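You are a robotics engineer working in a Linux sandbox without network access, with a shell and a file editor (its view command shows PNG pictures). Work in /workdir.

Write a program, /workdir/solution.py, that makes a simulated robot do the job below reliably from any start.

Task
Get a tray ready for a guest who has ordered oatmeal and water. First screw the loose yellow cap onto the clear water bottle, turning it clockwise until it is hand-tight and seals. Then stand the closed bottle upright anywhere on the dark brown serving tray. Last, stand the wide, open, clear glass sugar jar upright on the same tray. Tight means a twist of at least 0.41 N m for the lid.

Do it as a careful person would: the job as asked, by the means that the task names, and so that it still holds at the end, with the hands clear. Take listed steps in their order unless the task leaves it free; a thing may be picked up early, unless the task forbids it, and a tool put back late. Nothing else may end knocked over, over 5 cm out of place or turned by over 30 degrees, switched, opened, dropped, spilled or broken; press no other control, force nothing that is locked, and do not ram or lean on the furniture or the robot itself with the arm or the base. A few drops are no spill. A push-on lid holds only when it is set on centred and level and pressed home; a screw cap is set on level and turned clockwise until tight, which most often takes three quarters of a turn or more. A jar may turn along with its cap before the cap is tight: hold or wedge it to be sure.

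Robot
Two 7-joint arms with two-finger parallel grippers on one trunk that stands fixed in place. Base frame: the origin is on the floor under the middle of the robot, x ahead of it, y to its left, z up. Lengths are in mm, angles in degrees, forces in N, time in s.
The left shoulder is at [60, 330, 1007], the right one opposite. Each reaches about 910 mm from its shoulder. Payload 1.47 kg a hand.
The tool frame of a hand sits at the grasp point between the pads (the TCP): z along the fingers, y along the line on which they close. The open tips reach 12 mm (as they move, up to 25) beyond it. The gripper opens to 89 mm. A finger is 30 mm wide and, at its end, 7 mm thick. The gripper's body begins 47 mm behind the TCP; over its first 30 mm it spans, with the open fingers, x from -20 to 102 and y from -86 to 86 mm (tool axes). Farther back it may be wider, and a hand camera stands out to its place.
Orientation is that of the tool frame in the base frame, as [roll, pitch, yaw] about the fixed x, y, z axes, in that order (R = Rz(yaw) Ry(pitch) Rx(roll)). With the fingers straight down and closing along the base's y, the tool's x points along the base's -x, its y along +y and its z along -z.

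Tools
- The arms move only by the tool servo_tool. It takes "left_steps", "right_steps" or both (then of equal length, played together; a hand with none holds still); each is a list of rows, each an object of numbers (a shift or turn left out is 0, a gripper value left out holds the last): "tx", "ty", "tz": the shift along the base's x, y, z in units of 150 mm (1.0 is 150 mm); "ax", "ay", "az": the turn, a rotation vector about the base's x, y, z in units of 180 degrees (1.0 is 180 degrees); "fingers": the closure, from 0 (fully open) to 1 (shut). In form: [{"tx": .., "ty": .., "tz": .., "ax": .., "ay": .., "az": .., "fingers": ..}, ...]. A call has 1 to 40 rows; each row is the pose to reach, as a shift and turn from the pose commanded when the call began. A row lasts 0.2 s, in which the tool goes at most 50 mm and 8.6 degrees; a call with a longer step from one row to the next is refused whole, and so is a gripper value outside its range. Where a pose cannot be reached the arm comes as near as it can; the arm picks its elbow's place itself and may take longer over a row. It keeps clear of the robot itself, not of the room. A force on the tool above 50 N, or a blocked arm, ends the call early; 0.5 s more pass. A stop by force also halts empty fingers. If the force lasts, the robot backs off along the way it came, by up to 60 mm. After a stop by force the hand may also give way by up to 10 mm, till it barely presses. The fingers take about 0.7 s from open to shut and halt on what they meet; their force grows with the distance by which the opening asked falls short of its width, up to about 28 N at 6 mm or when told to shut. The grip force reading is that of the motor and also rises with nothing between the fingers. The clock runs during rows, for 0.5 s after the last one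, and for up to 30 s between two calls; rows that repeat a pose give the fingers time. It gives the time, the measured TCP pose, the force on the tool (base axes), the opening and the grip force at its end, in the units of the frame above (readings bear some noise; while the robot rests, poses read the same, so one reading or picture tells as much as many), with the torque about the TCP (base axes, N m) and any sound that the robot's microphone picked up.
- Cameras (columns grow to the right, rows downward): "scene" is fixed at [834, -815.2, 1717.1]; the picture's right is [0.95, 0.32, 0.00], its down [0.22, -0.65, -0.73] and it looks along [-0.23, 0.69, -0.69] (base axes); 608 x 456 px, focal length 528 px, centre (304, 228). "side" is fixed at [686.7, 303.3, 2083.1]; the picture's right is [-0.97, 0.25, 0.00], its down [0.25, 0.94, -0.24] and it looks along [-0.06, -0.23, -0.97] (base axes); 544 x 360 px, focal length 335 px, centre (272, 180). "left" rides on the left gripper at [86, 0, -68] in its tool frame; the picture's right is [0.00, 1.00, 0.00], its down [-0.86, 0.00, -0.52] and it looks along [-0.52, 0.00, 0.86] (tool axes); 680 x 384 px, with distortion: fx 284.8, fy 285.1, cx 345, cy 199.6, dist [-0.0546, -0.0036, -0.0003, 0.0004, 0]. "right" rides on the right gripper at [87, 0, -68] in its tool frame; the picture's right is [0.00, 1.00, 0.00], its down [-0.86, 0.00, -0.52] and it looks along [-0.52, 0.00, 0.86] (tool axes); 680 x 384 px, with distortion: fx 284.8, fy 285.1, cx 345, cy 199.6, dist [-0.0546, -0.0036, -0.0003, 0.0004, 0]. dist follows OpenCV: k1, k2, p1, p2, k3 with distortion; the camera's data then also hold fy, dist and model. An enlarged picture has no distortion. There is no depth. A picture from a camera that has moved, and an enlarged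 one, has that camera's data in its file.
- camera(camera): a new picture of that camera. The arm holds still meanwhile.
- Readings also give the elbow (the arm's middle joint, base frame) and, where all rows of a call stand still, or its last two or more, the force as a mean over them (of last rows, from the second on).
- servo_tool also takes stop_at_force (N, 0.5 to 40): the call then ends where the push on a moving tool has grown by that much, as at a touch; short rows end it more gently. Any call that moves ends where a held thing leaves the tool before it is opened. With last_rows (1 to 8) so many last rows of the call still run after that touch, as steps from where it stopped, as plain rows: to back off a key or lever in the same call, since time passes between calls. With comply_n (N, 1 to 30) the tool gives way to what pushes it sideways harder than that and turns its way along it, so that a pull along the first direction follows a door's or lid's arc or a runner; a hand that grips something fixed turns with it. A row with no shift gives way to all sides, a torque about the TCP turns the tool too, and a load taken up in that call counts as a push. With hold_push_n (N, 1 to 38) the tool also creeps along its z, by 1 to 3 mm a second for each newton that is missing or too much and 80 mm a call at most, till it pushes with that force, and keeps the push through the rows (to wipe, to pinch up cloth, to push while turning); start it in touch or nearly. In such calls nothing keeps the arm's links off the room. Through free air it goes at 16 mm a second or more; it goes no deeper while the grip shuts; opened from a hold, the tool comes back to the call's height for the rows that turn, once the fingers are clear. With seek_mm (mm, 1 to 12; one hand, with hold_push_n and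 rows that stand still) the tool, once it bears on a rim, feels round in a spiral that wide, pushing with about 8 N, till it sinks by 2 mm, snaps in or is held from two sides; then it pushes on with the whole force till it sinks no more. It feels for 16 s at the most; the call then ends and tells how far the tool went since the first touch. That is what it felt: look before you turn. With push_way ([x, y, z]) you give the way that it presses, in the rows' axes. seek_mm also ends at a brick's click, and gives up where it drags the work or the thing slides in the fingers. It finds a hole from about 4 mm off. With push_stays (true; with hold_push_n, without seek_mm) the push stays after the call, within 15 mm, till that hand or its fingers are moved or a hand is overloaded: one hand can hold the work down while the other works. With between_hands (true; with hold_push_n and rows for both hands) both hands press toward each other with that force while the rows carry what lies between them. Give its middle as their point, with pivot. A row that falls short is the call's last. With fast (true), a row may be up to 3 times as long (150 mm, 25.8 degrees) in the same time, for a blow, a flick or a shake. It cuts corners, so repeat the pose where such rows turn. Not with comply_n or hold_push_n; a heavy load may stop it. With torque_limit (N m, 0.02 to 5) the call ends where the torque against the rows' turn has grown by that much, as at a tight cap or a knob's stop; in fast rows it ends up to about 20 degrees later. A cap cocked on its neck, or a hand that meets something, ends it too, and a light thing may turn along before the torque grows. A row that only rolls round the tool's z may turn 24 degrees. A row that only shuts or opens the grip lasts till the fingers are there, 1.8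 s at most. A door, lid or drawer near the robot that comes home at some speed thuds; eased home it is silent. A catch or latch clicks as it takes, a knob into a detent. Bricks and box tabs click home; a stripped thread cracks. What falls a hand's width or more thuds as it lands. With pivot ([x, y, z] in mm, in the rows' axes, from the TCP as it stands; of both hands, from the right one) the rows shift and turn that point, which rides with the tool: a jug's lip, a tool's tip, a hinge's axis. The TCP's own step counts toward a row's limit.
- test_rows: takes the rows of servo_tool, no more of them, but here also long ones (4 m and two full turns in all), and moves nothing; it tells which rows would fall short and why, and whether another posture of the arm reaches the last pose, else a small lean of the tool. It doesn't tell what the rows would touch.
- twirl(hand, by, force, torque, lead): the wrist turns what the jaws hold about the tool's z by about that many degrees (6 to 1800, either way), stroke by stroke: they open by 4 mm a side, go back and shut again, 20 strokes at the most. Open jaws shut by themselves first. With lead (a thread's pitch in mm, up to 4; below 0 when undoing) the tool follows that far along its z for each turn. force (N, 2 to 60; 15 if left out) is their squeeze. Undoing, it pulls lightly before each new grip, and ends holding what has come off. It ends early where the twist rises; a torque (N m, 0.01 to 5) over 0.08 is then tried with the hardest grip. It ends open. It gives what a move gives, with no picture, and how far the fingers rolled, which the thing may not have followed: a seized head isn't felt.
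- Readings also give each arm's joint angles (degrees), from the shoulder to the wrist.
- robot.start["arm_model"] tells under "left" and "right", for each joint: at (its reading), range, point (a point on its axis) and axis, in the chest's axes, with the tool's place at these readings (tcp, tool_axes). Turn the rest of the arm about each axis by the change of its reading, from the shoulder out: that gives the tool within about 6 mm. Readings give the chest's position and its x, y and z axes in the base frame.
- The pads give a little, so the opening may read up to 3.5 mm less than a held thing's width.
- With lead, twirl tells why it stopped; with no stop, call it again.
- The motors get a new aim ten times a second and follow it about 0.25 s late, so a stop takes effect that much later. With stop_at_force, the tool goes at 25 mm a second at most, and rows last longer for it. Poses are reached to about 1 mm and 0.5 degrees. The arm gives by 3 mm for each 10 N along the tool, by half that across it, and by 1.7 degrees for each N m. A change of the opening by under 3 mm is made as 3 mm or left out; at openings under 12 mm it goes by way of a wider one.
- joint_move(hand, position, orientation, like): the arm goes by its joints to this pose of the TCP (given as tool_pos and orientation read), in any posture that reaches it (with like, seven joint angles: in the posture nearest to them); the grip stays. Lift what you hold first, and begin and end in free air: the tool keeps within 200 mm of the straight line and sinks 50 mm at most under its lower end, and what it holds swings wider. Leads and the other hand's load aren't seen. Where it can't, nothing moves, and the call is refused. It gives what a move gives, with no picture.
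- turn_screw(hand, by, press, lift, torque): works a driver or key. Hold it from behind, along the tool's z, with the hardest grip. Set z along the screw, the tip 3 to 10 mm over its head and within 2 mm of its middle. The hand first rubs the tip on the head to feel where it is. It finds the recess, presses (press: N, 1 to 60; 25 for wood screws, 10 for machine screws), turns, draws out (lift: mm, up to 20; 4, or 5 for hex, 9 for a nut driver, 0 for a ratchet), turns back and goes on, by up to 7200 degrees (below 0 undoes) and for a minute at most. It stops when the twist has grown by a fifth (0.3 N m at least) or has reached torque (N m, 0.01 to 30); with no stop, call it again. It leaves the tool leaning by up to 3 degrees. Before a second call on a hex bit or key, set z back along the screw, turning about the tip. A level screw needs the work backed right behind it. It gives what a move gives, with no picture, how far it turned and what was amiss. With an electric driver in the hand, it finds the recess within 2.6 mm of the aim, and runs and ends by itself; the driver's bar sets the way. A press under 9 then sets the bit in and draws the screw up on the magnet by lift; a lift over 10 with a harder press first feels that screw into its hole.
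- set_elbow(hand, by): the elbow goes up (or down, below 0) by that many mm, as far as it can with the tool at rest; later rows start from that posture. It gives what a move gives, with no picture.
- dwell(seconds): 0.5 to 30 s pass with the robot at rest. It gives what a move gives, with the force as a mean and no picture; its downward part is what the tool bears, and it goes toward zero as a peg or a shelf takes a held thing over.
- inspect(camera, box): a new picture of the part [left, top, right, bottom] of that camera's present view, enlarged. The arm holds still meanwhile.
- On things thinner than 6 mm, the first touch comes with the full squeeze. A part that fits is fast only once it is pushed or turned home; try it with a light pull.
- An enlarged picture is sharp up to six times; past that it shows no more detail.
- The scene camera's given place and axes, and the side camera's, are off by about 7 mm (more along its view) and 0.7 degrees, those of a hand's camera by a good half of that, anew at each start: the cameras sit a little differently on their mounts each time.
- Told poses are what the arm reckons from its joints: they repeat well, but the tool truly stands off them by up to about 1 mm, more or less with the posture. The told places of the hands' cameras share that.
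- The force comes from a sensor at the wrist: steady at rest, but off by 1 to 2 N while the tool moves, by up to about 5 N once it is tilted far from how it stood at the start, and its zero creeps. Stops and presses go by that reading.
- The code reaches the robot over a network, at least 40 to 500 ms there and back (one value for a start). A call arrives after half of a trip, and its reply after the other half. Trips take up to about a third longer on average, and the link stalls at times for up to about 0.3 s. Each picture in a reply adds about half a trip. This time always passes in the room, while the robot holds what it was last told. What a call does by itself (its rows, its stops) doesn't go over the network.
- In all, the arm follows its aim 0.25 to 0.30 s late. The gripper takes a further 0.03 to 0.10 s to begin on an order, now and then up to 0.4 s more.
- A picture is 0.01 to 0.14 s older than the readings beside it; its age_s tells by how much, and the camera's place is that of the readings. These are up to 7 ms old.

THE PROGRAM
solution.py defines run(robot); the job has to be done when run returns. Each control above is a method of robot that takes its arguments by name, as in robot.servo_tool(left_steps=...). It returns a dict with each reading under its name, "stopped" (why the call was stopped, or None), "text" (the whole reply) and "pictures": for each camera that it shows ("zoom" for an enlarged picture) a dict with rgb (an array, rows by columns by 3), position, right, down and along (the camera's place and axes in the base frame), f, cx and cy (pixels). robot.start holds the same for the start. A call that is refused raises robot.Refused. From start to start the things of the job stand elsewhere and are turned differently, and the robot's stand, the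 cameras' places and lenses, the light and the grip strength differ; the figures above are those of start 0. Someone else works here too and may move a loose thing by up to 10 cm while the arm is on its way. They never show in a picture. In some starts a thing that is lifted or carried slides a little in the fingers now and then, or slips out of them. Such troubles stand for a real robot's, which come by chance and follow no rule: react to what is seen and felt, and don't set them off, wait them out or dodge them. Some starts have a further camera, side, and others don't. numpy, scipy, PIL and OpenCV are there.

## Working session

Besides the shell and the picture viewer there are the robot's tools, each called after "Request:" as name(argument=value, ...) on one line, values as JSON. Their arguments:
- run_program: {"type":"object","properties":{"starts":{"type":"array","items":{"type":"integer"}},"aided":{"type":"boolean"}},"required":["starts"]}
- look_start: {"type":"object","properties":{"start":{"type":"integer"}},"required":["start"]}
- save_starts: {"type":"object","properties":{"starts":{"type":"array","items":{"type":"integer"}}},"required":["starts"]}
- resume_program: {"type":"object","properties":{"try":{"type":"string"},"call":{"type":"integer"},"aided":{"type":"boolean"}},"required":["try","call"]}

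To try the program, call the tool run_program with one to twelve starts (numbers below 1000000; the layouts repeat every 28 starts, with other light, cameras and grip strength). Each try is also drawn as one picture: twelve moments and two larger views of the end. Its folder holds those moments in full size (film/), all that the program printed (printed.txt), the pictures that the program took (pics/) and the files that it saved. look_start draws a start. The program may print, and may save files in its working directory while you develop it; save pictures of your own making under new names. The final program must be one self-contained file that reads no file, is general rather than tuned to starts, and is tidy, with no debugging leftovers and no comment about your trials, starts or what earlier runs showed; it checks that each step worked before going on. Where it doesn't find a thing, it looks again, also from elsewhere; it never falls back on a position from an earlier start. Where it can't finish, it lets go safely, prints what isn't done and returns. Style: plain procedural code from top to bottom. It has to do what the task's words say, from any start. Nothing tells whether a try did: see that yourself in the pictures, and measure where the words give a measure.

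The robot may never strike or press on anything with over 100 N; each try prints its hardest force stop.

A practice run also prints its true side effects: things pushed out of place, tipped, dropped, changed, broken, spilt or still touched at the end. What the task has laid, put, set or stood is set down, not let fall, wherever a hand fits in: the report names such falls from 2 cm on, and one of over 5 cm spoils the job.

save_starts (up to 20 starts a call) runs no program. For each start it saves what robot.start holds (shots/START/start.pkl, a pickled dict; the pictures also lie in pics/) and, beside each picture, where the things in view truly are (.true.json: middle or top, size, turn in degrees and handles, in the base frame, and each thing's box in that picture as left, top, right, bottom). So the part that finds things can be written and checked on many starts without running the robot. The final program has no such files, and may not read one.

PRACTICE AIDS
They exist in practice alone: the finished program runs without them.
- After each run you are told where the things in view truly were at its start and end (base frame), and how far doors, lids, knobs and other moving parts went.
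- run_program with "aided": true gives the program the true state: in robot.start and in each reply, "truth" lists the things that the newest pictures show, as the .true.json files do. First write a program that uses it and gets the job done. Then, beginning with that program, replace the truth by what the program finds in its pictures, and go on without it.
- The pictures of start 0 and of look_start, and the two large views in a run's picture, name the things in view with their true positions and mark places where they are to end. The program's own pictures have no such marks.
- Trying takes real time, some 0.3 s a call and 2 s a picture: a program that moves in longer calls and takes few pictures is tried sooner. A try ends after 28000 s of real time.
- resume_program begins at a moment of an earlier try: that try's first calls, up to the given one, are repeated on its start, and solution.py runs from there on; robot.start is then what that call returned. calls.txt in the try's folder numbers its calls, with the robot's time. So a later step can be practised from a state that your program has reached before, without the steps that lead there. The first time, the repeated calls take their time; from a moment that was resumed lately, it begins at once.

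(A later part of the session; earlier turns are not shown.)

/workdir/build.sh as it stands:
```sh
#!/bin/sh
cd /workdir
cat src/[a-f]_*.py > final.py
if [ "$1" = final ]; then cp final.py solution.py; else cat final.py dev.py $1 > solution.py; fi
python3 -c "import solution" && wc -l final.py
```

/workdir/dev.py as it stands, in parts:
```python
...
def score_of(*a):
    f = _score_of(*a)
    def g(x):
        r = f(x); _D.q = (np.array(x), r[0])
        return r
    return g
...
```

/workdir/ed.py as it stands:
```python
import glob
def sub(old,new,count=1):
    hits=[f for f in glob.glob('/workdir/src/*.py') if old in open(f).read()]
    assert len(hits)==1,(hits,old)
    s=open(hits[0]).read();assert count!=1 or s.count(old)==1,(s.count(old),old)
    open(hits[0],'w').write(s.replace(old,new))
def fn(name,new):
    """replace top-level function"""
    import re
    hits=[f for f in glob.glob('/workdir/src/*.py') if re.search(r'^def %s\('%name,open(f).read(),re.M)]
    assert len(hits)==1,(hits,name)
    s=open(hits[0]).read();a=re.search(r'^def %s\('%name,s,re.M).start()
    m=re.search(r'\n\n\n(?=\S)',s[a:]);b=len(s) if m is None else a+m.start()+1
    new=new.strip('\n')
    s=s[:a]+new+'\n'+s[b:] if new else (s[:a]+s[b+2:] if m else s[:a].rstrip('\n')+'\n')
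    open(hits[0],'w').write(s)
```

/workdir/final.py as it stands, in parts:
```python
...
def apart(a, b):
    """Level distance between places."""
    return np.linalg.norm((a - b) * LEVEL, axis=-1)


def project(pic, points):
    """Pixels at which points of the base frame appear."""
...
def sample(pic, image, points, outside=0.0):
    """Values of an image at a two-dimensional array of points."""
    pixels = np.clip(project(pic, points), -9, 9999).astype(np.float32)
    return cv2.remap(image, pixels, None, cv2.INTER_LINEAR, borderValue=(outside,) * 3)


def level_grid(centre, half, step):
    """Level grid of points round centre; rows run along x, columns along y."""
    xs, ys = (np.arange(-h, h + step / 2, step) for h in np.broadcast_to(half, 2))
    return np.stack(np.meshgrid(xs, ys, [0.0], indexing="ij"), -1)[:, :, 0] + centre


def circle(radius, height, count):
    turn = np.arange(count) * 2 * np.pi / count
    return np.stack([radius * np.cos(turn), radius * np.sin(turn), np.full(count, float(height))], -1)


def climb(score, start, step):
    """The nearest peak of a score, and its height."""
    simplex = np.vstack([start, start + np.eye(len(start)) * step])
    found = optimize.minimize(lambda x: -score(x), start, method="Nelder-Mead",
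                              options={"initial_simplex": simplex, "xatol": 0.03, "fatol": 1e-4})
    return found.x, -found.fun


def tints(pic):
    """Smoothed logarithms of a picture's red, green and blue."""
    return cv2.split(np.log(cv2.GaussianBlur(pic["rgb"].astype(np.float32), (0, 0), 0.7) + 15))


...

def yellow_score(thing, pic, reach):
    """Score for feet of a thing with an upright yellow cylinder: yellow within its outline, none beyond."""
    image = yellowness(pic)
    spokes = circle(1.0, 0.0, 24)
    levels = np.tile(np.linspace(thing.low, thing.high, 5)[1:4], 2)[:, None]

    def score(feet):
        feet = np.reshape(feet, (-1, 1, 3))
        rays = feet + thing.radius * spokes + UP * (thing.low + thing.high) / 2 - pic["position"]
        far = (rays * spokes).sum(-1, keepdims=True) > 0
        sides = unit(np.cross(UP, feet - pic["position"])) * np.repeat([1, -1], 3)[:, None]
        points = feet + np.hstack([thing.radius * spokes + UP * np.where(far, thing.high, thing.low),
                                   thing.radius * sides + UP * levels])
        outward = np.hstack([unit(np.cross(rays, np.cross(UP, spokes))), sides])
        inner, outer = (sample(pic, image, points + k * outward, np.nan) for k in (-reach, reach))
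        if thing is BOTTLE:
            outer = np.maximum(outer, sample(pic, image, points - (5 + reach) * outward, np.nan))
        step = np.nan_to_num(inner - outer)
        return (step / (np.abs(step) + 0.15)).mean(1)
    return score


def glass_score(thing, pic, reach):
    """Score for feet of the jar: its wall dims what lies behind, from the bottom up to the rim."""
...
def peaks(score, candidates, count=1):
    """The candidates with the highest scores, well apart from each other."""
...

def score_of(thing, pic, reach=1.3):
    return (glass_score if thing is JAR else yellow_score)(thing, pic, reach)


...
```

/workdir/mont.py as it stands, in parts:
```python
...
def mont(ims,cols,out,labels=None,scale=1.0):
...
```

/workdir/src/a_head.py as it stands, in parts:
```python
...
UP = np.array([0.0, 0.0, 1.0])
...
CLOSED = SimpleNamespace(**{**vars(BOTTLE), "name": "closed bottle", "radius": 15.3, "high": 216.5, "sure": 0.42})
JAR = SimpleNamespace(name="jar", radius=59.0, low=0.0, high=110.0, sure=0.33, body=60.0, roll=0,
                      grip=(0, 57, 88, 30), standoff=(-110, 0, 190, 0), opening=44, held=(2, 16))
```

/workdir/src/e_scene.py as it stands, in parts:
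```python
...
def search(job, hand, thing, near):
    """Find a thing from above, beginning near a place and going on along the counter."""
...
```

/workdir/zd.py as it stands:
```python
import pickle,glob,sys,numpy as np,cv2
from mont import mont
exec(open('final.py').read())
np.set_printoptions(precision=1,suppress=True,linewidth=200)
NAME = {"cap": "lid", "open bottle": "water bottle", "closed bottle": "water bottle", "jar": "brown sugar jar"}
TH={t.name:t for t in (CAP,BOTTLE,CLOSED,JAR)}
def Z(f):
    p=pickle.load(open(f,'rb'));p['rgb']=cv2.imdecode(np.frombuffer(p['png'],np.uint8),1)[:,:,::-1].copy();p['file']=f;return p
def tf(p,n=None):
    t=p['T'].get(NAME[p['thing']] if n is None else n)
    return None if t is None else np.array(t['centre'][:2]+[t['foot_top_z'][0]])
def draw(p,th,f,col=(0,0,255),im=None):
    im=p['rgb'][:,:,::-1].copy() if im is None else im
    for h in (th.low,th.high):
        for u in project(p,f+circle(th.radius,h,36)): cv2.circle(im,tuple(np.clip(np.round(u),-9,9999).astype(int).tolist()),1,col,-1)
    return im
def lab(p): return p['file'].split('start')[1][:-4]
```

```bash
cd /workdir && cat mont.py | head -20; cat > t1.py <<'E'
from zd import *
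ims=[]
for f in ['014_start2/w051','014_start2/w118','014_start2/w128','014_start2/w153','014_start2/w161','014_start2/w196']:
    p=Z('runs/%s.pkl'%f); im=p['rgb'][:,:,::-1].copy()
    cv2.putText(im,f,(5,20),0,0.6,(0,0,255),2); ims.append(im)
cv2.imwrite('m1.png',np.vstack([np.hstack(ims[i:i+2]) for i in (0,2,4)]))
E
python3 t1.py
```

```text
import sys,cv2,numpy as np
def mont(ims,cols,out,labels=None,scale=1.0):
    h=max(i.shape[0] for i in ims);w=max(i.shape[1] for i in ims)
    rows=(len(ims)+cols-1)//cols
    M=np.zeros((rows*h,cols*w,3),np.uint8)
    for k,i in enumerate(ims):
        i=i.copy()
        if labels: 
            cv2.putText(i,str(labels[k]),(4,16),0,0.55,(0,0,0),3);cv2.putText(i,str(labels[k]),(4,16),0,0.55,(0,255,255),1)
        M[k//cols*h:k//cols*h+i.shape[0],k%cols*w:k%cols*w+i.shape[1]]=i
    if scale!=1: M=cv2.resize(M,None,fx=scale,fy=scale,interpolation=cv2.INTER_AREA)
    cv2.imwrite(out,M)
if __name__=='__main__':
    out,cols,scale=sys.argv[1],int(sys.argv[2]),float(sys.argv[3]);fs=sys.argv[4:]
    mont([cv2.imread(f) for f in fs],cols,out,['/'.join(x for x in f.split('/')[1:] if x!='pics')[:-4] for f in fs],scale)
```

View /workdir/m1.png

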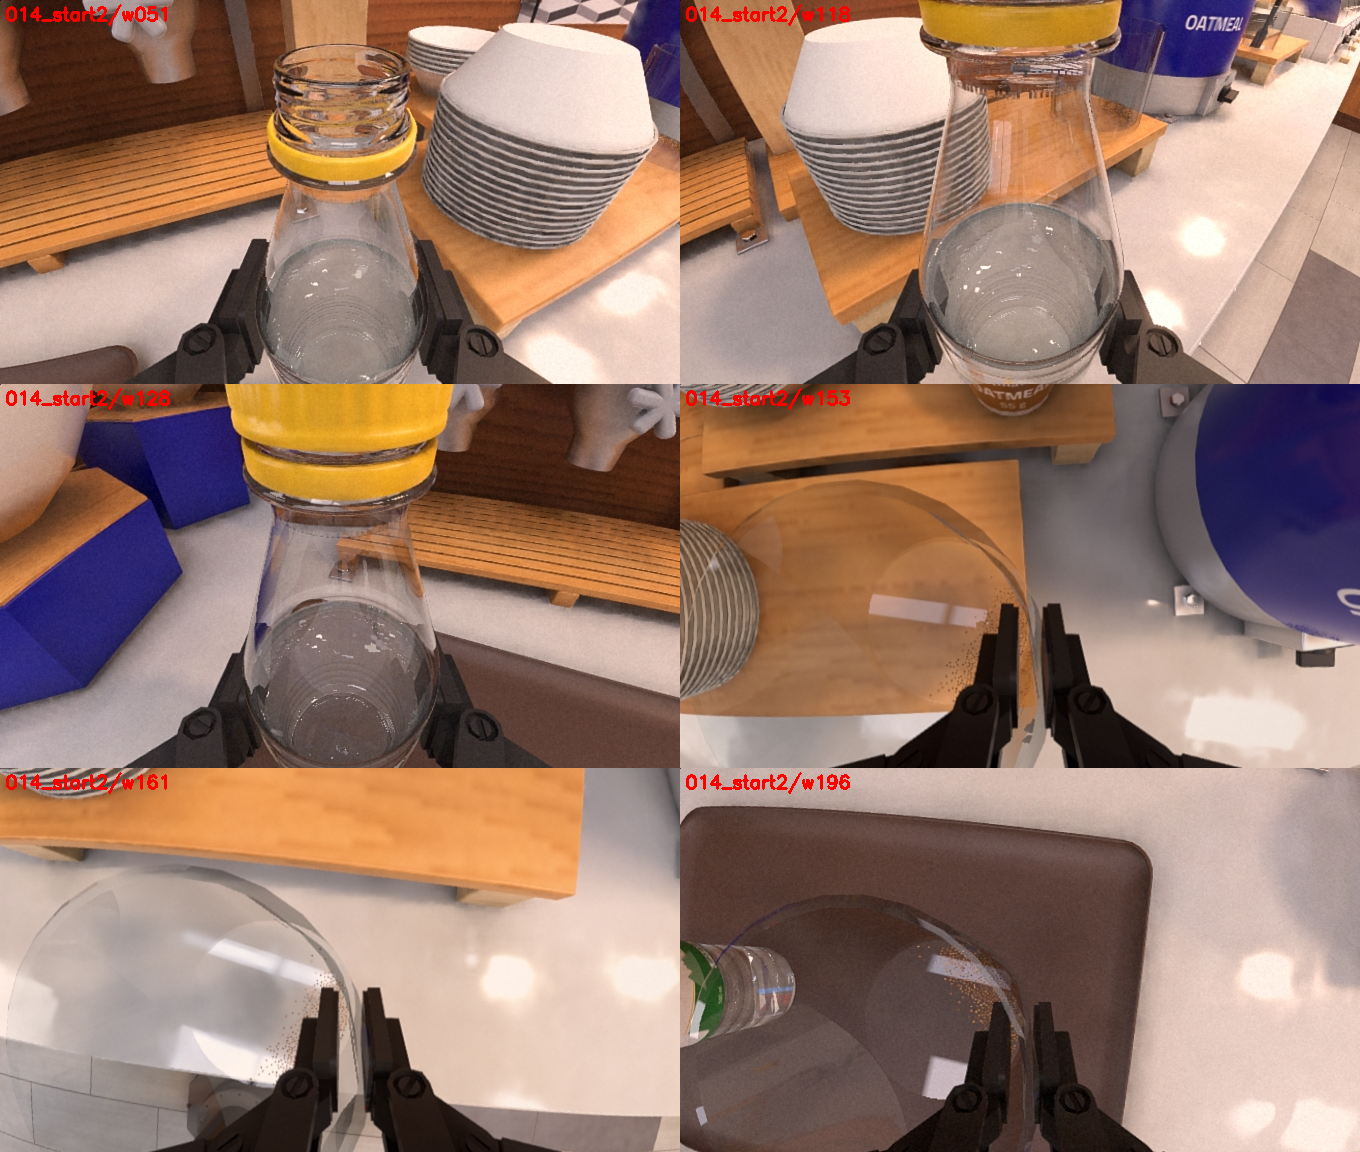

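```bash
cd /workdir && grep " L \[" runs/014_start3/log.txt | sed 's/ F \[[^]]*\] Mz [^ ]* w [^ ]* [^ ]*//; s/  */ /g; s/\[ /[/g' | awk 'NR%2==1' | cut -c1-150 | head -50
```

```text
1 t4 survey/survey L [605.2 330.5 1229.8] q [2 -10 -1 99 0 56 0] 
37 t53 bring/grasp/set_opening L [586.1 -59.3 1239.4] q [22 14 19 69 -7 63 4] 
41 t58 bring/grasp/move L [598.6 -12.1 1068.2] q [56 10 -28 130 -10 -31 12] 
47 t66 bring/grasp/move L [674.4 -61.5 975. ] q [51 43 -25 109 -5 -49 19] 
49 t69 bring/carry/move L [673.3 -61.1 1009.4] q [51 38 -25 110 -6 -46 19] 
53 t74 bring/carry/move L [553.8 -48.3 1009.4] q [60 24 -27 134 -4 -57 12] 
56 t80 bring/release/set_opening L [554.6 -48.5 975.2] q [59 30 -25 133 -3 -62 14] 
60 t86 release/withdraw/move L [435.2 42.5 1128.9] q [37 -32 7 153 32 -7 -26] 
62 t89 hold_bottle/grasp/move L [436. 42.5 1129.9] q [37 -32 7 153 32 -7 -26] 
68 t95 hold_bottle/grasp/move L [518.7 -21.1 1021.1] q [70 12 -36 144 -5 -50 9] 
72 t101 hold_bottle/grasp/set_opening L [554.6 -48.8 975.2] q [64 32 -31 133 -3 -62 17] 
94 t161 close_bottle/release/move L [493.9 -2.1 1052.1] q [72 -3 -34 150 2 -41 -2] 
98 t166 search/go_above/move L [435.8 42.5 1239.7] q [3 -26 24 109 18 61 -12] 
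102 t170 bring/grasp/set_opening L [464.6 -49.3 1239.2] q [3 -10 35 95 8 59 -5] 
106 t175 bring/grasp/move L [482.2 5.5 1067.9] q [80 -11 -37 152 14 -35 -16] 
112 t182 bring/grasp/move L [553. -47.3 975.2] q [72 34 -42 134 -5 -62 24] 
114 t186 bring/carry/move L [552.8 -48.3 1009. ] q [74 28 -43 134 -7 -58 22] 
118 t192 bring/carry/move L [629.4 161.2 1010.2] q [62 27 -53 140 -9 -60 25] 
122 t198 bring/carry/move L [707.4 370. 1010.1] q [39 37 -54 128 -12 -56 35] 
125 t204 bring/release/set_opening L [707.2 370.5 983. ] q [37 41 -52 127 -9 -59 35] 
129 t210 release/withdraw/move L [557.2 361.2 1138.8] q [33 -23 -17 132 102 -22 -100] 
131 t214 park/go_above/move L [568.3 400.1 1239.2] q [146 -33 -105 40 128 -90 -161] 
174 t280 bring/grasp/set_opening L [497. 81.2 1238.7] q [175 -39 -80 51 112 -95 -152] 
178 t284 bring/grasp/move L [458.2 -9.5 1132.8] q [176 -38 -90 74 122 -80 -139] ['left hand out of reach, approached as far as the arm can: row 3 (row
184 t288 bring/grasp/move L [472.7 -17.8 1105.2] q [176 -40 -91 77 118 -76 -136] ['left hand out of reach, approached as far as the arm can: row 5 (ro
186 t291 grasp/release/move L [477. -20. 1096.7] q [175 -40 -91 78 118 -75 -135] ['left hand out of reach, approached as far as the arm can: row 3 (ro
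190 t294 search/go_above/move L [452.7 -6. 1151.4] q [175 -36 -89 72 123 -80 -140] ['left hand out of reach, approached as far as the arm can: row 2 (
194 t298 bring/grasp/set_opening L [453.7 -5.7 1154.5] q [175 -36 -89 71 123 -80 -141] 
198 t302 bring/grasp/move L [458. -11. 1132.6] q [176 -37 -90 74 122 -79 -139] ['left hand out of reach, approached as far as the arm can: row 3 (row 
204 t306 bring/grasp/move L [473. -19.3 1105.4] q [176 -41 -90 77 118 -77 -136] ['left hand out of reach, approached as far as the arm can: row 5 (row
206 t309 grasp/release/move L [476.9 -20.8 1097.1] q [175 -41 -90 78 117 -75 -135] ['left hand out of reach, approached as far as the arm can: row 3 (
210 t312 search/go_above/move L [444.4 -3.9 1154.3] q [176 -34 -91 71 125 -81 -141] ['left hand out of reach, approached as far as the arm can: row 1 
214 t316 bring/grasp/set_opening L [445.6 -3.8 1156.9] q [175 -34 -90 72 125 -81 -141] 
218 t320 bring/grasp/move L [460.7 -12.8 1125.2] q [176 -37 -91 75 122 -78 -138] ['left hand out of reach, approached as far as the arm can: row 4 (ro
224 t324 bring/grasp/move L [475.1 -20.4 1099.2] q [176 -40 -91 78 118 -75 -136] ['left hand out of reach, approached as far as the arm can: row 5 (ro
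226 t327 grasp/release/move L [477.1 -22.1 1095.3] q [176 -45 -86 78 112 -78 -133] ['left hand out of reach, approached as far as the arm can: row 2 (
230 t330 search/go_above/move L [443.9 -2.3 1163.1] q [175 -37 -86 71 121 -84 -140] ['left hand out of reach, approached as far as the arm can: row 2 
234 t334 bring/grasp/set_opening L [445.2 -2.8 1167.1] q [176 -37 -86 70 121 -84 -140] 
238 t339 bring/grasp/move L [448.5 -4.8 1149.4] q [175 -35 -90 72 125 -80 -141] ['left hand out of reach, approached as far as the arm can: row 2 (row
244 t344 bring/grasp/move L [467.1 -16.6 1113.1] q [176 -39 -90 76 119 -78 -137] ['left hand out of reach, approached as far as the arm can: row 5 (ro
246 t347 grasp/release/move L [471.6 -18.9 1105. ] q [176 -40 -91 76 119 -77 -136] ['left hand out of reach, approached as far as the arm can: row 3 (
250 t350 search/go_above/move L [443.7 -3.6 1165.5] q [175 -34 -90 70 126 -81 -143] ['left hand out of reach, approached as far as the arm can: row 2 
254 t354 bring/grasp/set_opening L [445.3 -3.8 1168. ] q [175 -34 -89 70 126 -81 -143] 
258 t357 bring/grasp/move L [457.9 -11.5 1134.2] q [175 -41 -85 75 117 -82 -137] ['left hand out of reach, approached as far as the arm can: row 3 (ro
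264 t362 bring/grasp/move L [472.4 -19.2 1106.4] q [175 -40 -91 77 119 -76 -136] ['left hand out of reach, approached as far as the arm can: row 5 (ro
266 t364 grasp/release/move L [475.2 -20.3 1101.1] q [175 -41 -90 78 117 -76 -136] ['left hand out of reach, approached as far as the arm can: row 2 (
```

```bash
cd /workdir && grep -n -B3 -A8 "left the tool" runs/014_start19/log.txt | sed 's/ q \[[^]]*\]//; s/  */ /g; s/\[ /[/g' | cut -c1-260; grep -n -B4 -A5 "left the tool" runs/014_start0/log.txt | sed 's/ q \[[^]]*\]//; s/  */ /g; s/\[ /[/g' | cut -c1-260 | head -14; cat runs/014_start19/printed.txt | tail -5; ls runs/014_start19 | grep -v pkl
```

```text
78-91 SEE examine left open bottle ok q 0.55 [542.8 10.5 854.7] exp [-0. 0.3 0. ] err [1.8 0.5 -0.3]
79-92 t109 hold_bottle/grasp/move L [541. 12.2 954.3] F [-2.1 0.1 -0.1] Mz 0.14 w 88.8 0.0 
80-93 t111 hold_bottle/grasp/set_opening L [540.9 11.9 954.7] F [-3.8 -0.4 0. ] Mz 0.14 w 61.2 27.1 
81:94 t113 close_bottle/move R [561.5 -438.5 1139.5] F [-0.2 0.1 0.2] Mz 0.0 w 0.0 13.3 ['heard: thud', 'stopped in row 10 (right hand): the held thing left the tool']
82-95 t117 close_bottle/move R [537.8 6.9 1144. ] F [-0.3 0.2 0.4] Mz -0.01 w 0.0 22.4 
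83-96 t118 close_bottle/seat_cap/move R [543. 10.2 1115.1] F [-0.6 -0.1 0. ] Mz 0.0 w 0.0 23.2 
84-Traceback (most recent call last):
85- File "solution.py", line 647, in run
86- _run(robot)
87- ~~~~^^^^^^^
88- File "solution.py", line 574, in run
89- bottle = close_bottle(job)
22-27 SEE examine right cap ok q 0.69 [557.3 -114.7 860.8] exp [3.4 0.2 -4.1] err [1.3 0.3 -4.2]
23- TRUE lid [556. -115. 884. 1.] yaw 179.0
24-28 t35 close_bottle/carry/move R [553.7 -115. 910.5] F [0.1 0.5 -0.1] Mz -0.01 w 31.2 27.7 
25- TRUE lid [571. -153. 865. 0.] yaw 174.0
26:29 t37 close_bottle/carry/move R [549. -194.5 911.2] F [0.1 0.3 -0.4] Mz -0.01 w 0.0 20.1 ['stopped in row 7 (right hand): the held thing left the tool']
27-30 t42 search/go_above/move R [548.9 -194.7 1229.7] F [0.2 0.1 -1.2] Mz -0.01 w 0.0 20.6 
28-31 t45 search/go_above/move R [588.3 -13.9 1230. ] F [0.4 0.4 -1. ] Mz -0.03 w 0.0 20.1 
29-33 SEE examine right open bottle ok q 0.58 [678.4 -15.2 864.9] exp [1.3 -0.4 0. ] err [1.4 0.8 -0.1]
30-34 t48 search/go_above/move R [464.3 -115.7 1229.6] F [0.6 0.2 -1.1] Mz 0.02 w 0.0 20.6 
31-36 SEE examine right cap ok q 0.73 [572.9 -150.9 864.9] exp [1.3 -2. 0. ] err [1.9 2.1 -0.1]
    bottle = close_bottle(job)
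  File "solution.py", line 547, in close_bottle
    raise RuntimeError("not tight")
RuntimeError: not tight

calls.txt
film
film.png
log.txt
pics
printed.txt
solution.py
```

```bash
cd /workdir && ls runs/014_start19/film runs/014_start19/pics | tail -22; tail -4 runs/014_start19/calls.txt | cut -c1-200; sed -n 20,36p runs/014_start19/log.txt | sed 's/ q \[[^]]*\]//; s/  */ /g; s/\[ /[/g' | cut -c1-120
```

```text
084_left.json
084_left.png
087_left.json
087_left.png
089_left.json
089_left.png
094_left.json
094_left.png
095_zoom.json
095_zoom.png
100_left.json
100_left.png
101_zoom.json
101_zoom.png
103_left.json
103_left.png
104_zoom.json
104_zoom.png
107_left.json
107_left.png
108_zoom.json
108_zoom.png
93 110.7 s servo_tool
94 113.0 s servo_tool
95 116.9 s servo_tool
96 118.3 s servo_tool
22 t20 search/go_above/move R [590.4 78.9 1219.6] F [0.2 -0.2 0.4] Mz 0.01 w 88.8 0.2 
24 SEE examine right open bottle ok q 0.58 [722.6 152.3 854.6] exp [1.4 0.3 0. ] err [1.6 -1.7 -0.4]
25 t23 search/go_above/move R [545.8 -100.6 1220.1] F [0.2 -0.5 -0.1] Mz 0.01 w 88.8 0.1 
27 SEE examine right cap ok q 0.75 [543.1 -28.4 854.6] exp [-0.4 -0.4 0. ] err [1.1 -2.4 -0.4]
28 t25 close_bottle/grasp/set_opening R [545.5 -99.8 1220.1] F [-0.1 0.1 0.2] Mz -0.02 w 54.0 0.2 
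29 t31 close_bottle/grasp/move R [518.3 -44.5 1130.1] F [-0.1 0.3 0. ] Mz -0.02 w 54.0 0.0 
31 SEE examine right cap ok q 0.73 [540.8 -25.5 854.6] exp [-2.2 3. 0. ] err [-1.2 0.5 -0.4]
32 t34 close_bottle/grasp/move R [525.3 -34.4 1030.6] F [-0.4 0.1 -0.1] Mz -0.01 w 54.0 0.1 
34 SEE examine right cap ok q 0.74 [540.7 -25.7 854.6] exp [-0.1 -0.2 0. ] err [-1.3 0.3 -0.4]
35 t36 close_bottle/grasp/move R [533. -31. 955.5] F [0.2 0.4 -0.7] Mz 0.0 w 54.0 0.1 
37 SEE examine right cap ok q 0.74 [540.6 -26.3 854.6] exp [-0.1 -0.6 0. ] err [-1.4 -0.3 -0.4]
38 t41 close_bottle/grasp/move R [540.4 -26.7 884.4] F [-0.2 0. 0.1] Mz 0.0 w 54.0 0.1 
39 t44 grasp/lower/move R [540.7 -26.2 877.2] F [0.1 -0.1 0.5] Mz 0.01 w 54.0 0.3 ['stopped in row 11 (right hand): TOUC
40 t45 close_bottle/grasp/move R [540.7 -26.2 880.3] F [-0.3 0.2 -0.1] Mz -0.01 w 54.0 0.2 
41 t47 close_bottle/grasp/set_opening R [540.6 -26.2 880.3] F [-0.1 0.2 0. ] Mz 0.0 w 31.2 28.2 
43 SEE examine right cap ok q 0.70 [544.1 -26.9 849.2] exp [3.5 -0.7 -5.5] err [2.1 -0.9 -5.8]
 TRUE lid [542. -26. 876. 0.] yaw -174.0
```

View /workdir/runs/014_start19/film.png

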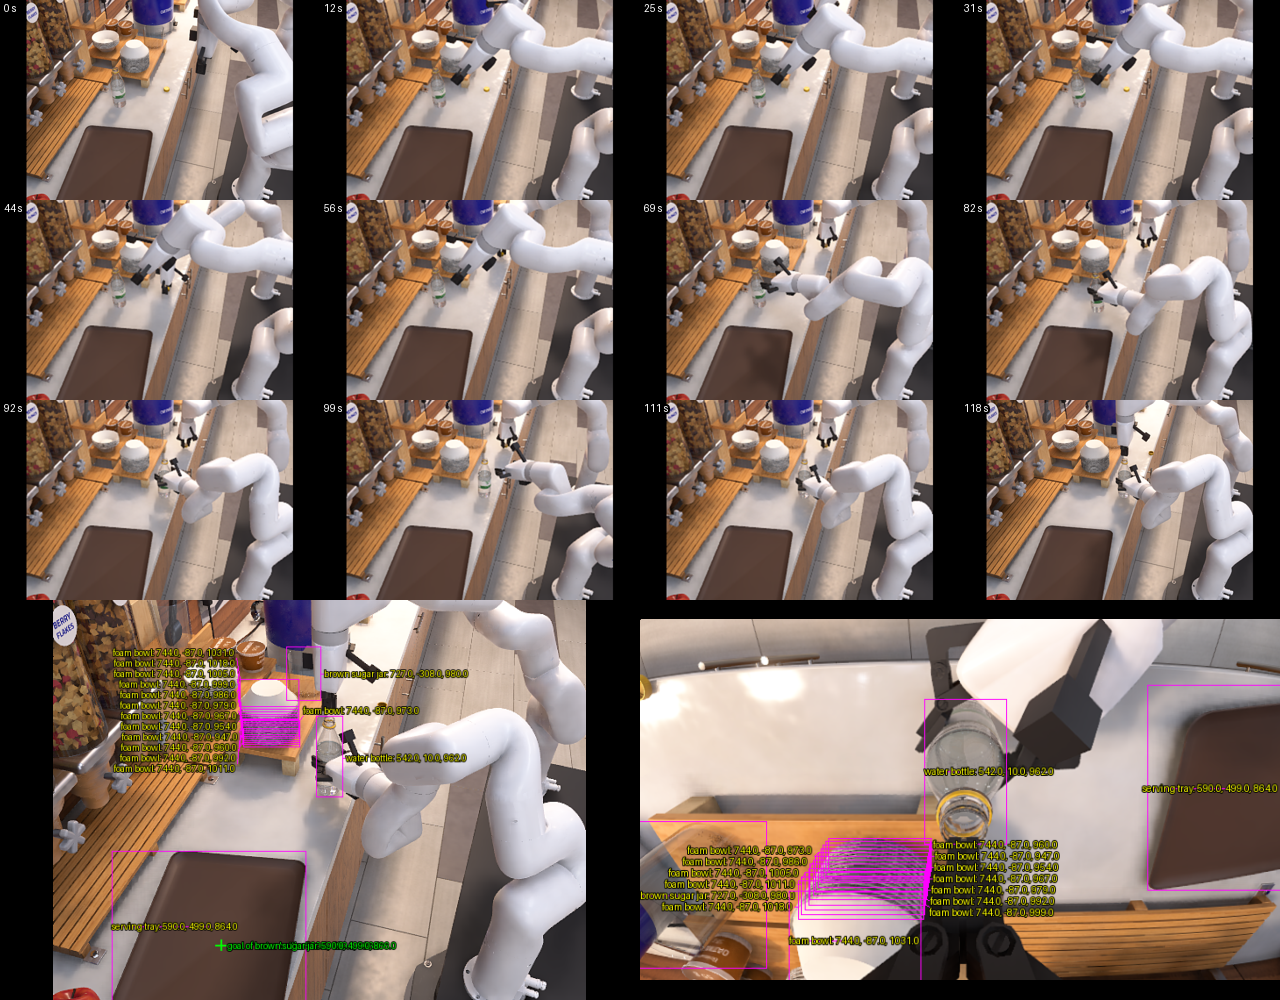

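```bash
cd /workdir && ls runs/014_start19/film; python3 -c "
import cv2,glob,numpy as np
fs=sorted(glob.glob('runs/014_start19/film/*.png'))
im=cv2.imread(fs[-1]);print(fs[-1],im.shape)
h,w=im.shape[:2]
x,y=int((1151-987)/266*w),int(54/200*h)
a=cv2.resize(im[y-40:y+40,x-50:x+50],None,fx=5,fy=5,interpolation=cv2.INTER_CUBIC)
f=cv2.imread('runs/014_start19/film.png')
b=cv2.resize(f[650:730,630:730],None,fx=5,fy=5,interpolation=cv2.INTER_CUBIC)
cv2.imwrite('m1.png',np.hstack([a,b]))"
```

```text
00_0s.png
01_12s.png
02_25s.png
03_31s.png
04_44s.png
05_56s.png
06_69s.png
07_82s.png
08_92s.png
09_99s.png
10_111s.png
11_118s.png
runs/014_start19/film/11_118s.png (400, 640, 3)
```

View /workdir/m1.png

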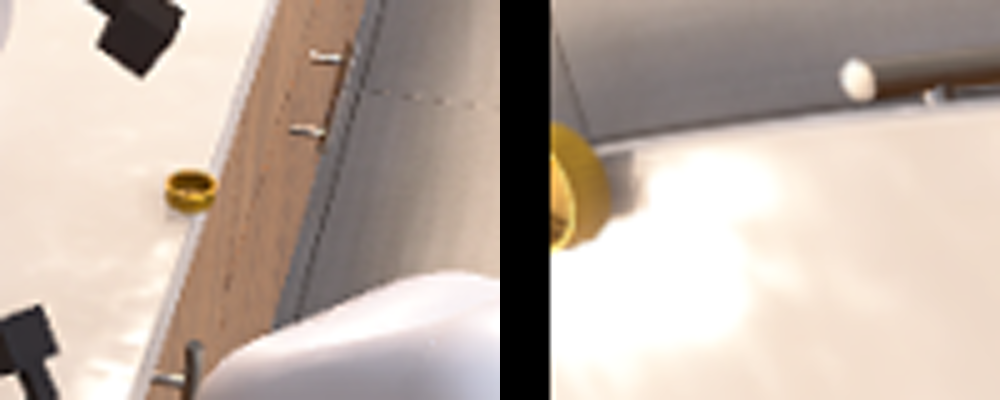

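```bash
cd /workdir && grep -h "fingers rolled" runs/01[234]_*/log.txt | sed 's/.*q \[[^]]*\]//' | cut -c1-200 | sort | uniq -c; for s in 2 3 4 5 12 13; do echo -n "$s: "; grep "SEE.* jar" runs/014_start$s/log.txt | python3 -c "
import sys,re,numpy as np
o=[]
for l in list(sys.stdin)[:11]:
    m=re.search(r'^(\d+).*(left|right) jar (\w+) q (\S+).*err \[(.*?)\]',l)
    if m: o.append('%s%s:%s/%.0f'%(m[1],m[2][0],m[4][1:],np.hypot(*[float(x) for x in m[5].split()][:2])))
print(*o)"; done
```

```text
      1  ['fingers rolled: 251.0', 'strokes: 3', 'stopped: the twist at the wrist rose to the torque asked for']
      1  ['fingers rolled: 259.0', 'strokes: 3', 'stopped: the twist at the wrist rose to the torque asked for']
      3  ['fingers rolled: 260.0', 'strokes: 3', 'stopped: the twist at the wrist rose to the torque asked for']
      3  ['fingers rolled: 261.0', 'strokes: 3', 'stopped: the twist at the wrist rose to the torque asked for']
      1  ['head pan, tilt: [12.9, 41.5]', 'fingers rolled: 260.0', 'strokes: 3', 'stopped: the twist at the wrist rose to the torque asked for']
2: 139r:.50/2 143r:.43/2 146r:.51/3 149r:.44/3 170r:.42/2 176l:.34/1 180l:.35/5 183l:.27/1 186l:.19/4 201l:.57/3
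3: 134r:.47/5 138r:.50/2 141r:.52/3 144r:.47/1 167r:.31/3 173l:.57/1 177l:.41/2 180l:.37/1 183l:.37/1 188l:.26/1 193l:.39/1
4: 143r:.42/4 147r:.48/3 150r:.48/2 153r:.45/1 176r:.28/2 182l:.34/5 186l:.35/5 189l:.26/0 192l:.14/4 207l:.66/3
5: 170r:.30/0 174r:.50/1 177r:.35/2 180r:.37/2 201r:.40/0 207l:.38/1 211l:.39/3 214l:.27/2 217l:.20/1 234l:.59/4
12: 146r:.58/1 150r:.48/1 153r:.47/0 156r:.35/1 179r:.18/2 185l:.21/118 186l:.20/106 187l:.25/213 190l:.47/2 194l:.24/3 197l:.10/1
13: 137r:.45/1 141r:.46/1 144r:.56/2 147r:.50/2 168r:.49/3 174l:.44/1 178l:.47/1 181l:.38/1 184l:.25/4 201l:.52/1
```

```bash
cd /workdir && cat > t1.py <<'E'
from zd import *
ims=[];L=[]
for f in ['2/z176','2/z183','2/z186','4/z176','4/z182','4/z192','12/w184','12/z179','12/z197','5/z170','3/z188','2/z201']:
    p=Z('runs/014_start%s.pkl'%f); im=p['rgb'][:,:,::-1].copy()
    s=min(400/im.shape[1],300/im.shape[0]);ims.append(cv2.resize(im,None,fx=s,fy=s,interpolation=cv2.INTER_AREA));L.append(f+' %dx%d'%im.shape[1::-1])
mont(ims,4,'m1.png',L)
E
python3 t1.py
```

```text
(no output)
```

View /workdir/m1.png

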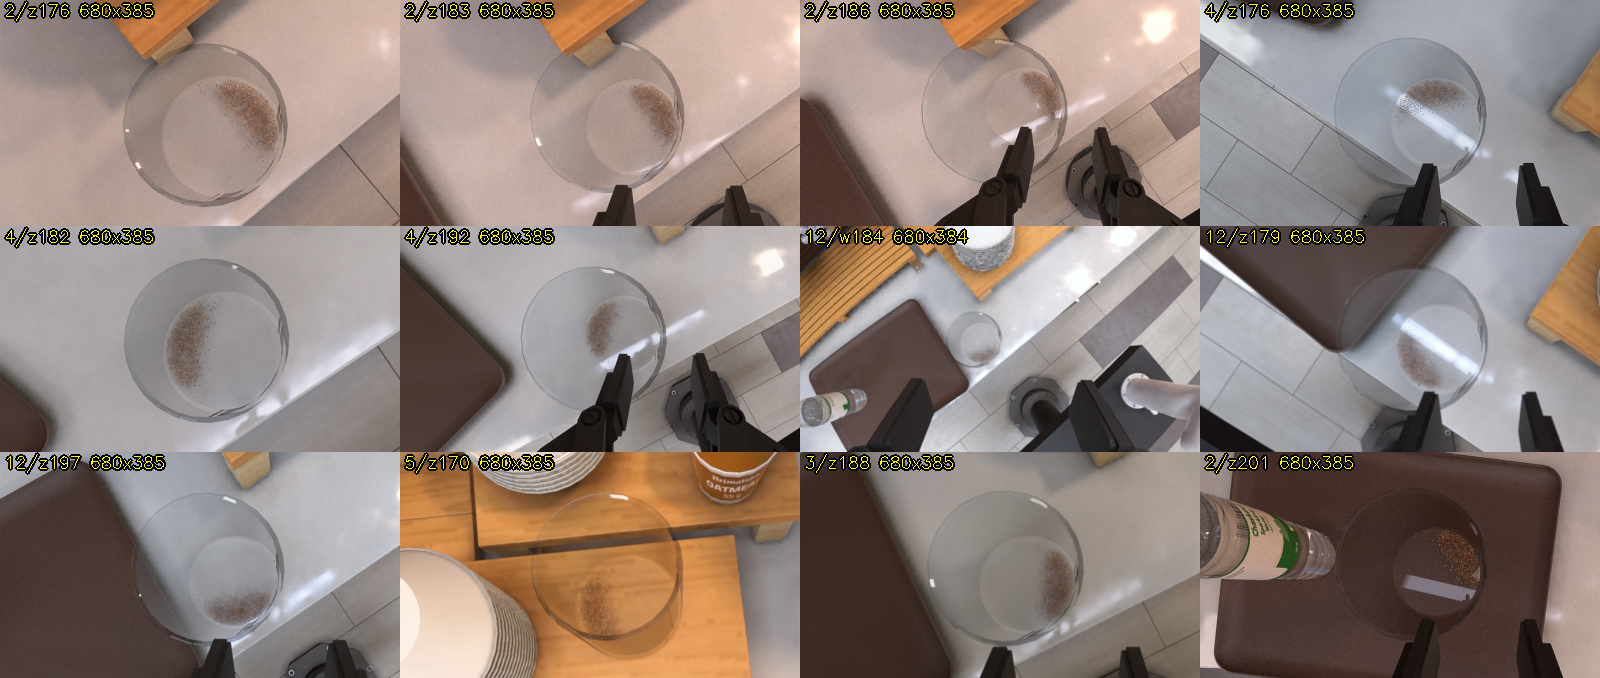

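```bash
cd /workdir && cat > jd.py <<'E'
from zd import *
import re
from multiprocessing import Pool
def items(runs='01[34]'):
    W=[];Zs=[]
    for d in sorted(glob.glob('runs/%s_*'%runs)):
        for f in sorted(glob.glob(d+'/z*.pkl')):
            p=pickle.load(open(f,'rb'))
            if p['thing']!='jar': continue
            n=int(f[-7:-4])
            if d.endswith('014_start3') and n>183: continue
            t=tf(p)
            if t is None or p['T']['brown sugar jar']['tilt']>3: continue
            Zs.append((f,apart(t,p['foot'])<16,p['who']))
            w=d+'/w%03d.pkl'%(n-1)
            if glob.glob(w):
                q=pickle.load(open(w,'rb'))
                if q['tool'][0][2]>q['top']+355 and tf(q,'brown sugar jar') is not None: W.append(w)
    return W,Zs
def orient(thing,pic,sg=1.0,sw=1.0,floor=1.0,mix=0.0,insets=(1.5,3.5),wts=(0.4,0.2,0.4)):
    image=np.log(pic["rgb"].astype(np.float32)+25).mean(2)
    k=1.0 if pic['f']<300 and 'dist' in pic else 1.6
    slope=ndimage.gaussian_filter(image,sg,order=(0,1))+1j*ndimage.gaussian_filter(image,sg,order=(1,0))
    power=ndimage.gaussian_filter(np.abs(slope)**2,sw*k)
    grain=ndimage.gaussian_filter(slope**2,sw*k)/(power+floor*np.percentile(power,25))
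    G=np.dstack([grain.real,grain.imag]).astype(np.float32)
    spokes=circle(1.0,0.0,48)
    old=glass_score(thing,pic,1.3) if mix else None
    def score(feet):
        parts=[]
        for inset,height in zip(insets,(thing.high,3.0)):
            points=np.reshape(feet,(-1,1,3))+(thing.radius-inset)*spokes+UP*height
            px=project(pic,points);c=px[...,0]+1j*px[...,1]
            t=np.roll(c,1,1)-np.roll(c,-1,1);t=(t/(np.abs(t)+1e-9))**2
            g=cv2.remap(G,np.clip(px,-9,9999).astype(np.float32),None,cv2.INTER_LINEAR)
            parts.append(-(g[...,0]*t.real+g[...,1]*t.imag).mean(1))
        rim,bottom=parts
        s=wts[0]*rim+wts[1]*bottom+wts[2]*np.minimum(rim,bottom)
        return s*(1-mix)+mix*old(feet) if mix else s
    return score
def mk(v,p): return glass_score(JAR,p,1.3) if v is None else orient(JAR,p,**v)
def ev(s,c): c=c.reshape(-1,3);return c,np.concatenate([s(c[i:i+4000]) for i in range(0,len(c),4000)])
def wide(a):
    f,v=a;p=Z(f);t=tf(p,'brown sugar jar');s=mk(v,p)
    g=level_grid([680,p['tool'][0][1],p['top']],[200,340],3).reshape(-1,3)
    c,q=ev(s,np.vstack([g,g+UP*70]));d=np.linalg.norm(c-t,axis=1)
    return q[d<10].max(initial=-1),q[d>20].max()
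def zoom(a):
    (f,pos,_),v=a;p=Z(f);t=tf(p);s=mk(v,p)
    c,q=ev(s,level_grid(p['foot'],14,1));b=c[q.argmax()]
    c2,q2=ev(s,level_grid(p['foot'],70,2))
    return (q.max(),q2[apart(c2,t)>20].max(),apart(b,t)) if pos else (np.nan,q.max(),np.nan)
def test(vs,runs='01[34]',show=False):
    W,Zs=items(runs)
    with Pool(2) as P:
        for v in vs:
            w=np.array(P.map(wide,[(f,v) for f in W]));z=np.array(P.map(zoom,[(f,v) for f in Zs]))
            print(v,'\n  wide n%d margin'%len(w),np.sort(100*(w[:,0]-w[:,1]))[:5].round(),'med %.2f false max %.2f'%(np.median(w[:,0]),w[:,1].max()),'| zoom true',np.sort(100*z[:,0])[:5].round(),'med %.2f'%np.nanmedian(z[:,0]),'false',np.sort(100*z[:,1])[-3:].round(),'err %.1f max %.1f'%(np.nanmean(z[:,2]),np.nanmax(z[:,2])))
            if show: print([W[i][5:-4] for i in np.argsort(w[:,0]-w[:,1])[:4]],[Zs[i][0][5:-4] for i in np.argsort(z[:,0])[:5]])
if __name__=='__main__':
    test([None,{},dict(sw=1.6),dict(sg=1.5),dict(mix=0.5),dict(wts=(1,0,0)),dict(wts=(0,1,0)),dict(wts=(.5,.5,0)),dict(floor=0.3)])
E
time python3 jd.py
```

```text
None 
  wide n24 margin [-10.   0.   3.   5.   7.] med 0.37 false max 0.27 | zoom true [ 9. 13. 16. 19. 19.] med 0.40 false [24. 24. 26.] err 2.2 max 5.1
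{} 
  wide n24 margin [15. 21. 23. 24. 26.] med 0.74 false max 0.52 | zoom true [57. 57. 59. 60. 61.] med 0.76 false [31. 32. 33.] err 2.4 max 6.1
{'sw': 1.6} 
  wide n24 margin [13. 19. 19. 22. 25.] med 0.72 false max 0.54 | zoom true [52. 53. 55. 57. 57.] med 0.74 false [33. 33. 34.] err 2.4 max 6.9
{'sg': 1.5} 
  wide n24 margin [ 8. 13. 16. 17. 19.] med 0.71 false max 0.55 | zoom true [55. 56. 60. 60. 60.] med 0.79 false [36. 36. 37.] err 2.4 max 6.1
{'mix': 0.5} 
  wide n24 margin [13. 17. 20. 22. 23.] med 0.53 false max 0.34 | zoom true [36. 38. 39. 40. 42.] med 0.56 false [22. 22. 24.] err 2.0 max 5.5
{'wts': (1, 0, 0)} 
  wide n24 margin [-24. -19.  -8.  -3.   1.] med 0.73 false max 0.81 | zoom true [57. 59. 59. 60. 61.] med 0.81 false [44. 45. 45.] err 2.5 max 4.7
{'wts': (0, 1, 0)} 
  wide n24 margin [-1. 12. 14. 15. 16.] med 0.78 false max 0.67 | zoom true [52. 53. 56. 57. 57.] med 0.82 false [48. 48. 49.] err 2.0 max 6.1
{'wts': (0.5, 0.5, 0)} 
  wide n24 margin [19. 23. 25. 27. 27.] med 0.76 false max 0.55 | zoom true [57. 57. 61. 62. 62.] med 0.78 false [33. 34. 36.] err 2.3 max 6.1
{'floor': 0.3} 
  wide n24 margin [15. 21. 22. 23. 24.] med 0.75 false max 0.54 | zoom true [58. 58. 61. 63. 63.] med 0.79 false [34. 35. 35.] err 2.4 max 6.1
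real	1m55.528s
user	2m56.538s
sys	0m46.098s
```

```bash
cd /workdir && python3 - <<'E'
from ed import *
fn('glass_score','''
def glass_score(thing, pic, OFF=8, W=0.5, SG=1.0, SW=1.0, INS=(1.5, 3.5)):
    """Score for feet of the jar: edges run along its rim and round its bottom, but not beside these."""
    image = np.mean(tints(pic), 0)
    slope = cv2.Sobel(image, -1, 1, 0) + 1j * cv2.Sobel(image, -1, 0, 1)
    power = ndimage.gaussian_filter(np.abs(slope) ** 2, SW)
    grain = ndimage.gaussian_filter(slope ** 2, SW) / (power + np.percentile(power, 25) + 1e-6)
    grain = np.dstack([grain.real, grain.imag]).astype(np.float32)

    def outlined(feet, radius, height):
        points = np.reshape(feet, (-1, 1, 3)) + circle(radius, height, 48)
        pixels = project(pic, points) @ [1, 1j]
        course = np.angle(np.roll(pixels, 1, 1) - np.roll(pixels, -1, 1))
        return -(sample(pic, grain, points) @ [1, 1j] * np.exp(-2j * course)).real.mean(1)

    def score(feet):
        rim, bottom = outlined(feet, thing.radius - INS[0], thing.high), outlined(feet, thing.radius - INS[1], 3)
        return (rim + bottom) / 2 - W * np.maximum(outlined(feet, thing.radius + OFF, thing.high), 0)
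    return score
''')
E
./build.sh; cat > t2.py <<'E'
import jd
from jd import *
jd.mk=lambda v,p: glass_score(JAR,p,**v)
test([dict(W=0),dict(W=.5),dict(W=.5,OFF=-9),dict(W=0,INS=(0.5,3.5)),dict(W=0,INS=(2.5,4.5))],show=True)
E
time python3 t2.py
```

```text
582 final.py
{'W': 0} 
  wide n24 margin [20. 24. 26. 28. 28.] med 0.76 false max 0.54 | zoom true [57. 58. 61. 61. 62.] med 0.77 false [31. 31. 32.] err 2.4 max 6.1
['014_start5/w169', '013_start0/w141', '014_start4/w142', '014_start13/w136'] ['014_start5/z180', '014_start4/z153', '014_start2/z186', '014_start3/z144', '014_start12/z156']
{'W': 0.5} 
  wide n24 margin [25. 25. 25. 25. 26.] med 0.65 false max 0.45 | zoom true [56. 56. 58. 60. 61.] med 0.73 false [29. 29. 30.] err 2.4 max 6.1
['013_start0/w146', '014_start4/w181', '014_start13/w136', '013_start0/w141'] ['014_start5/z180', '014_start4/z153', '014_start12/z156', '014_start3/z144', '014_start12/z200']
{'W': 0.5, 'OFF': -9} 
  wide n24 margin [19. 19. 24. 24. 24.] med 0.65 false max 0.42 | zoom true [50. 58. 59. 60. 61.] med 0.74 false [26. 27. 28.] err 2.4 max 5.5
['013_start0/w141', '014_start5/w206', '013_start0/w180', '013_start0/w167'] ['014_start5/z180', '014_start4/z153', '014_start12/z156', '014_start3/z167', '014_start2/z186']
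{'W': 0, 'INS': (0.5, 3.5)} 
  wide n24 margin [22. 22. 25. 27. 27.] med 0.77 false max 0.53 | zoom true [60. 63. 65. 65. 65.] med 0.78 false [32. 32. 34.] err 1.7 max 4.8
['014_start5/w169', '013_start0/w141', '014_start4/w142', '013_start0/w198'] ['014_start5/z180', '014_start4/z153', '014_start2/z201', '014_start12/z156', '014_start2/z186']
{'W': 0, 'INS': (2.5, 4.5)} 
  wide n24 margin [19. 25. 25. 25. 26.] med 0.74 false max 0.52 | zoom true [55. 56. 58. 58. 58.] med 0.75 false [31. 32. 34.] err 2.5 max 5.0
['014_start5/w169', '014_start3/w133', '013_start0/w141', '014_start13/w136'] ['014_start3/z144', '014_start13/z147', '014_start12/z200', '014_start2/z186', '014_start4/z153']
real	1m46.072s
user	2m35.696s
sys	0m49.347s
```

```bash
cd /workdir && python3 - <<'E'
from ed import *
fn('glass_score','''
def glass_score(thing, pic):
    """Score for feet of the jar: edges run along its rim and round its bottom, but not outside the rim."""
    image = np.mean(tints(pic), 0)
    slope = cv2.Sobel(image, -1, 1, 0) + 1j * cv2.Sobel(image, -1, 0, 1)
    power = ndimage.gaussian_filter(np.abs(slope) ** 2, 1)
    grain = ndimage.gaussian_filter(slope ** 2, 1) / (power + np.percentile(power, 25) + 1e-6)
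    grain = np.dstack([grain.real, grain.imag]).astype(np.float32)

    def outlined(feet, radius, height):
        points = np.reshape(feet, (-1, 1, 3)) + circle(radius, height, 48)
        pixels = project(pic, points) @ [1, 1j]
        course = np.angle(np.roll(pixels, 1, 1) - np.roll(pixels, -1, 1))
        return -(sample(pic, grain, points) @ [1, 1j] * np.exp(-2j * course)).real.mean(1)

    def score(feet):
        rim, outside = (outlined(feet, thing.radius + more, thing.high) for more in (-0.3, 8))
        return (rim + outlined(feet, thing.radius - 3.5, 3) - np.maximum(outside, 0)) / 2
    return score
''')
sub('def score_of(thing, pic, reach=1.3):\n    return (glass_score if thing is JAR else yellow_score)(thing, pic, reach)','def score_of(thing, pic):\n    return (glass_score if thing is JAR else yellow_score)(thing, pic)')
sub('def yellow_score(thing, pic, reach):','def yellow_score(thing, pic, reach=1.3):')
sub('sure=0.33','sure=0.48')
E
./build.sh; cat > yd.py <<'E'
from zd import *
import collections
from multiprocessing import Pool
def one(f):
    p=Z(f)
    if p['thing']=='jar': return None
    th=TH[p['thing']];t=tf(p)
    if t is None: return None
    if p['T'][NAME[p['thing']]]['tilt']>5: return None
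    s=score_of(th,p);b=peaks(s,level_grid(p['foot'],14,1))[0]
    b[:2],q=climb(lambda x:s(np.r_[x,b[2]])[0],b[:2],.7)
    dist=np.linalg.norm(p['position']-p['foot']-UP*th.high)
    return f,p['thing'],p['hand'],dist,apart(t,p['foot'])<16,q,b-t
if __name__=='__main__':
  R=[r for r in Pool(2).map(one,sorted(glob.glob('runs/%s_*/z*.pkl'%sys.argv[1]))) if r]
  G=collections.defaultdict(list)
  for r in R: G[r[1],r[2],bool(r[4]),int(r[3]//50*50) if r[4] else 0].append(r)
  for k in sorted(G):
    g=G[k];q=np.array([r[5] for r in g]);e=np.array([np.hypot(*r[6][:2]) for r in g])
    print(k,len(g),'q %.2f %.2f %.2f'%(q.min(),np.median(q),q.max()),'err %.1f %.1f'%(e.mean(),e.max()),g[q.argmin() if k[2] else q.argmax()][0][5:-4])
E
python3 yd.py 014
```

```text
582 final.py
('cap', 'right', False, 0) 1 q 0.26 0.26 0.26 err 79.7 79.7 014_start25/z055
('cap', 'right', True, 100) 19 q 0.60 0.67 0.71 err 2.6 7.7 014_start2/z081
('cap', 'right', True, 150) 11 q 0.73 0.74 0.74 err 1.9 3.8 014_start0/z021
('cap', 'right', True, 200) 9 q 0.73 0.73 0.74 err 1.7 3.6 014_start25/z097
('cap', 'right', True, 250) 2 q 0.73 0.73 0.74 err 1.9 2.2 014_start0/z043
('cap', 'right', True, 300) 11 q 0.72 0.73 0.74 err 2.0 4.2 014_start0/z015
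('cap', 'right', True, 450) 16 q 0.21 0.74 0.75 err 2.1 5.2 014_start25/z056
('closed bottle', 'left', True, 50) 8 q 0.51 0.70 0.74 err 1.5 2.7 014_start1/z127
('closed bottle', 'left', True, 100) 17 q 0.69 0.74 0.75 err 1.1 2.0 014_start12/z106
('closed bottle', 'left', True, 150) 5 q 0.71 0.73 0.75 err 1.0 1.7 014_start1/z124
('closed bottle', 'left', True, 200) 8 q 0.73 0.73 0.74 err 1.2 1.7 014_start1/z121
('closed bottle', 'left', True, 250) 8 q 0.73 0.74 0.75 err 1.4 2.6 014_start5/z137
('open bottle', 'left', True, 50) 6 q 0.41 0.43 0.45 err 1.3 2.1 014_start3/z046
('open bottle', 'left', True, 100) 29 q 0.40 0.55 0.63 err 2.0 4.2 014_start4/z051
('open bottle', 'left', True, 150) 19 q 0.56 0.63 0.65 err 1.9 3.7 014_start25/z028
('open bottle', 'left', True, 200) 21 q 0.59 0.61 0.65 err 1.5 3.8 014_start4/z045
('open bottle', 'left', True, 250) 20 q 0.55 0.59 0.64 err 1.6 2.8 014_start19/z053
('open bottle', 'left', True, 300) 2 q 0.52 0.53 0.54 err 1.9 2.8 014_start25/z021
('open bottle', 'right', False, 0) 12 q 0.05 0.08 0.14 err 224.9 405.4 014_start25/z009
('open bottle', 'right', True, 100) 3 q 0.37 0.42 0.44 err 0.6 1.1 014_start1/z092
('open bottle', 'right', True, 150) 5 q 0.43 0.46 0.50 err 1.1 1.9 014_start0/z102
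('open bottle', 'right', True, 250) 12 q 0.27 0.58 0.62 err 1.4 2.9 014_start12/z009
('open bottle', 'right', True, 300) 3 q 0.52 0.53 0.60 err 2.3 3.1 014_start2/z009
('open bottle', 'right', True, 350) 1 q 0.59 0.59 0.59 err 3.0 3.0 014_start25/z014
```

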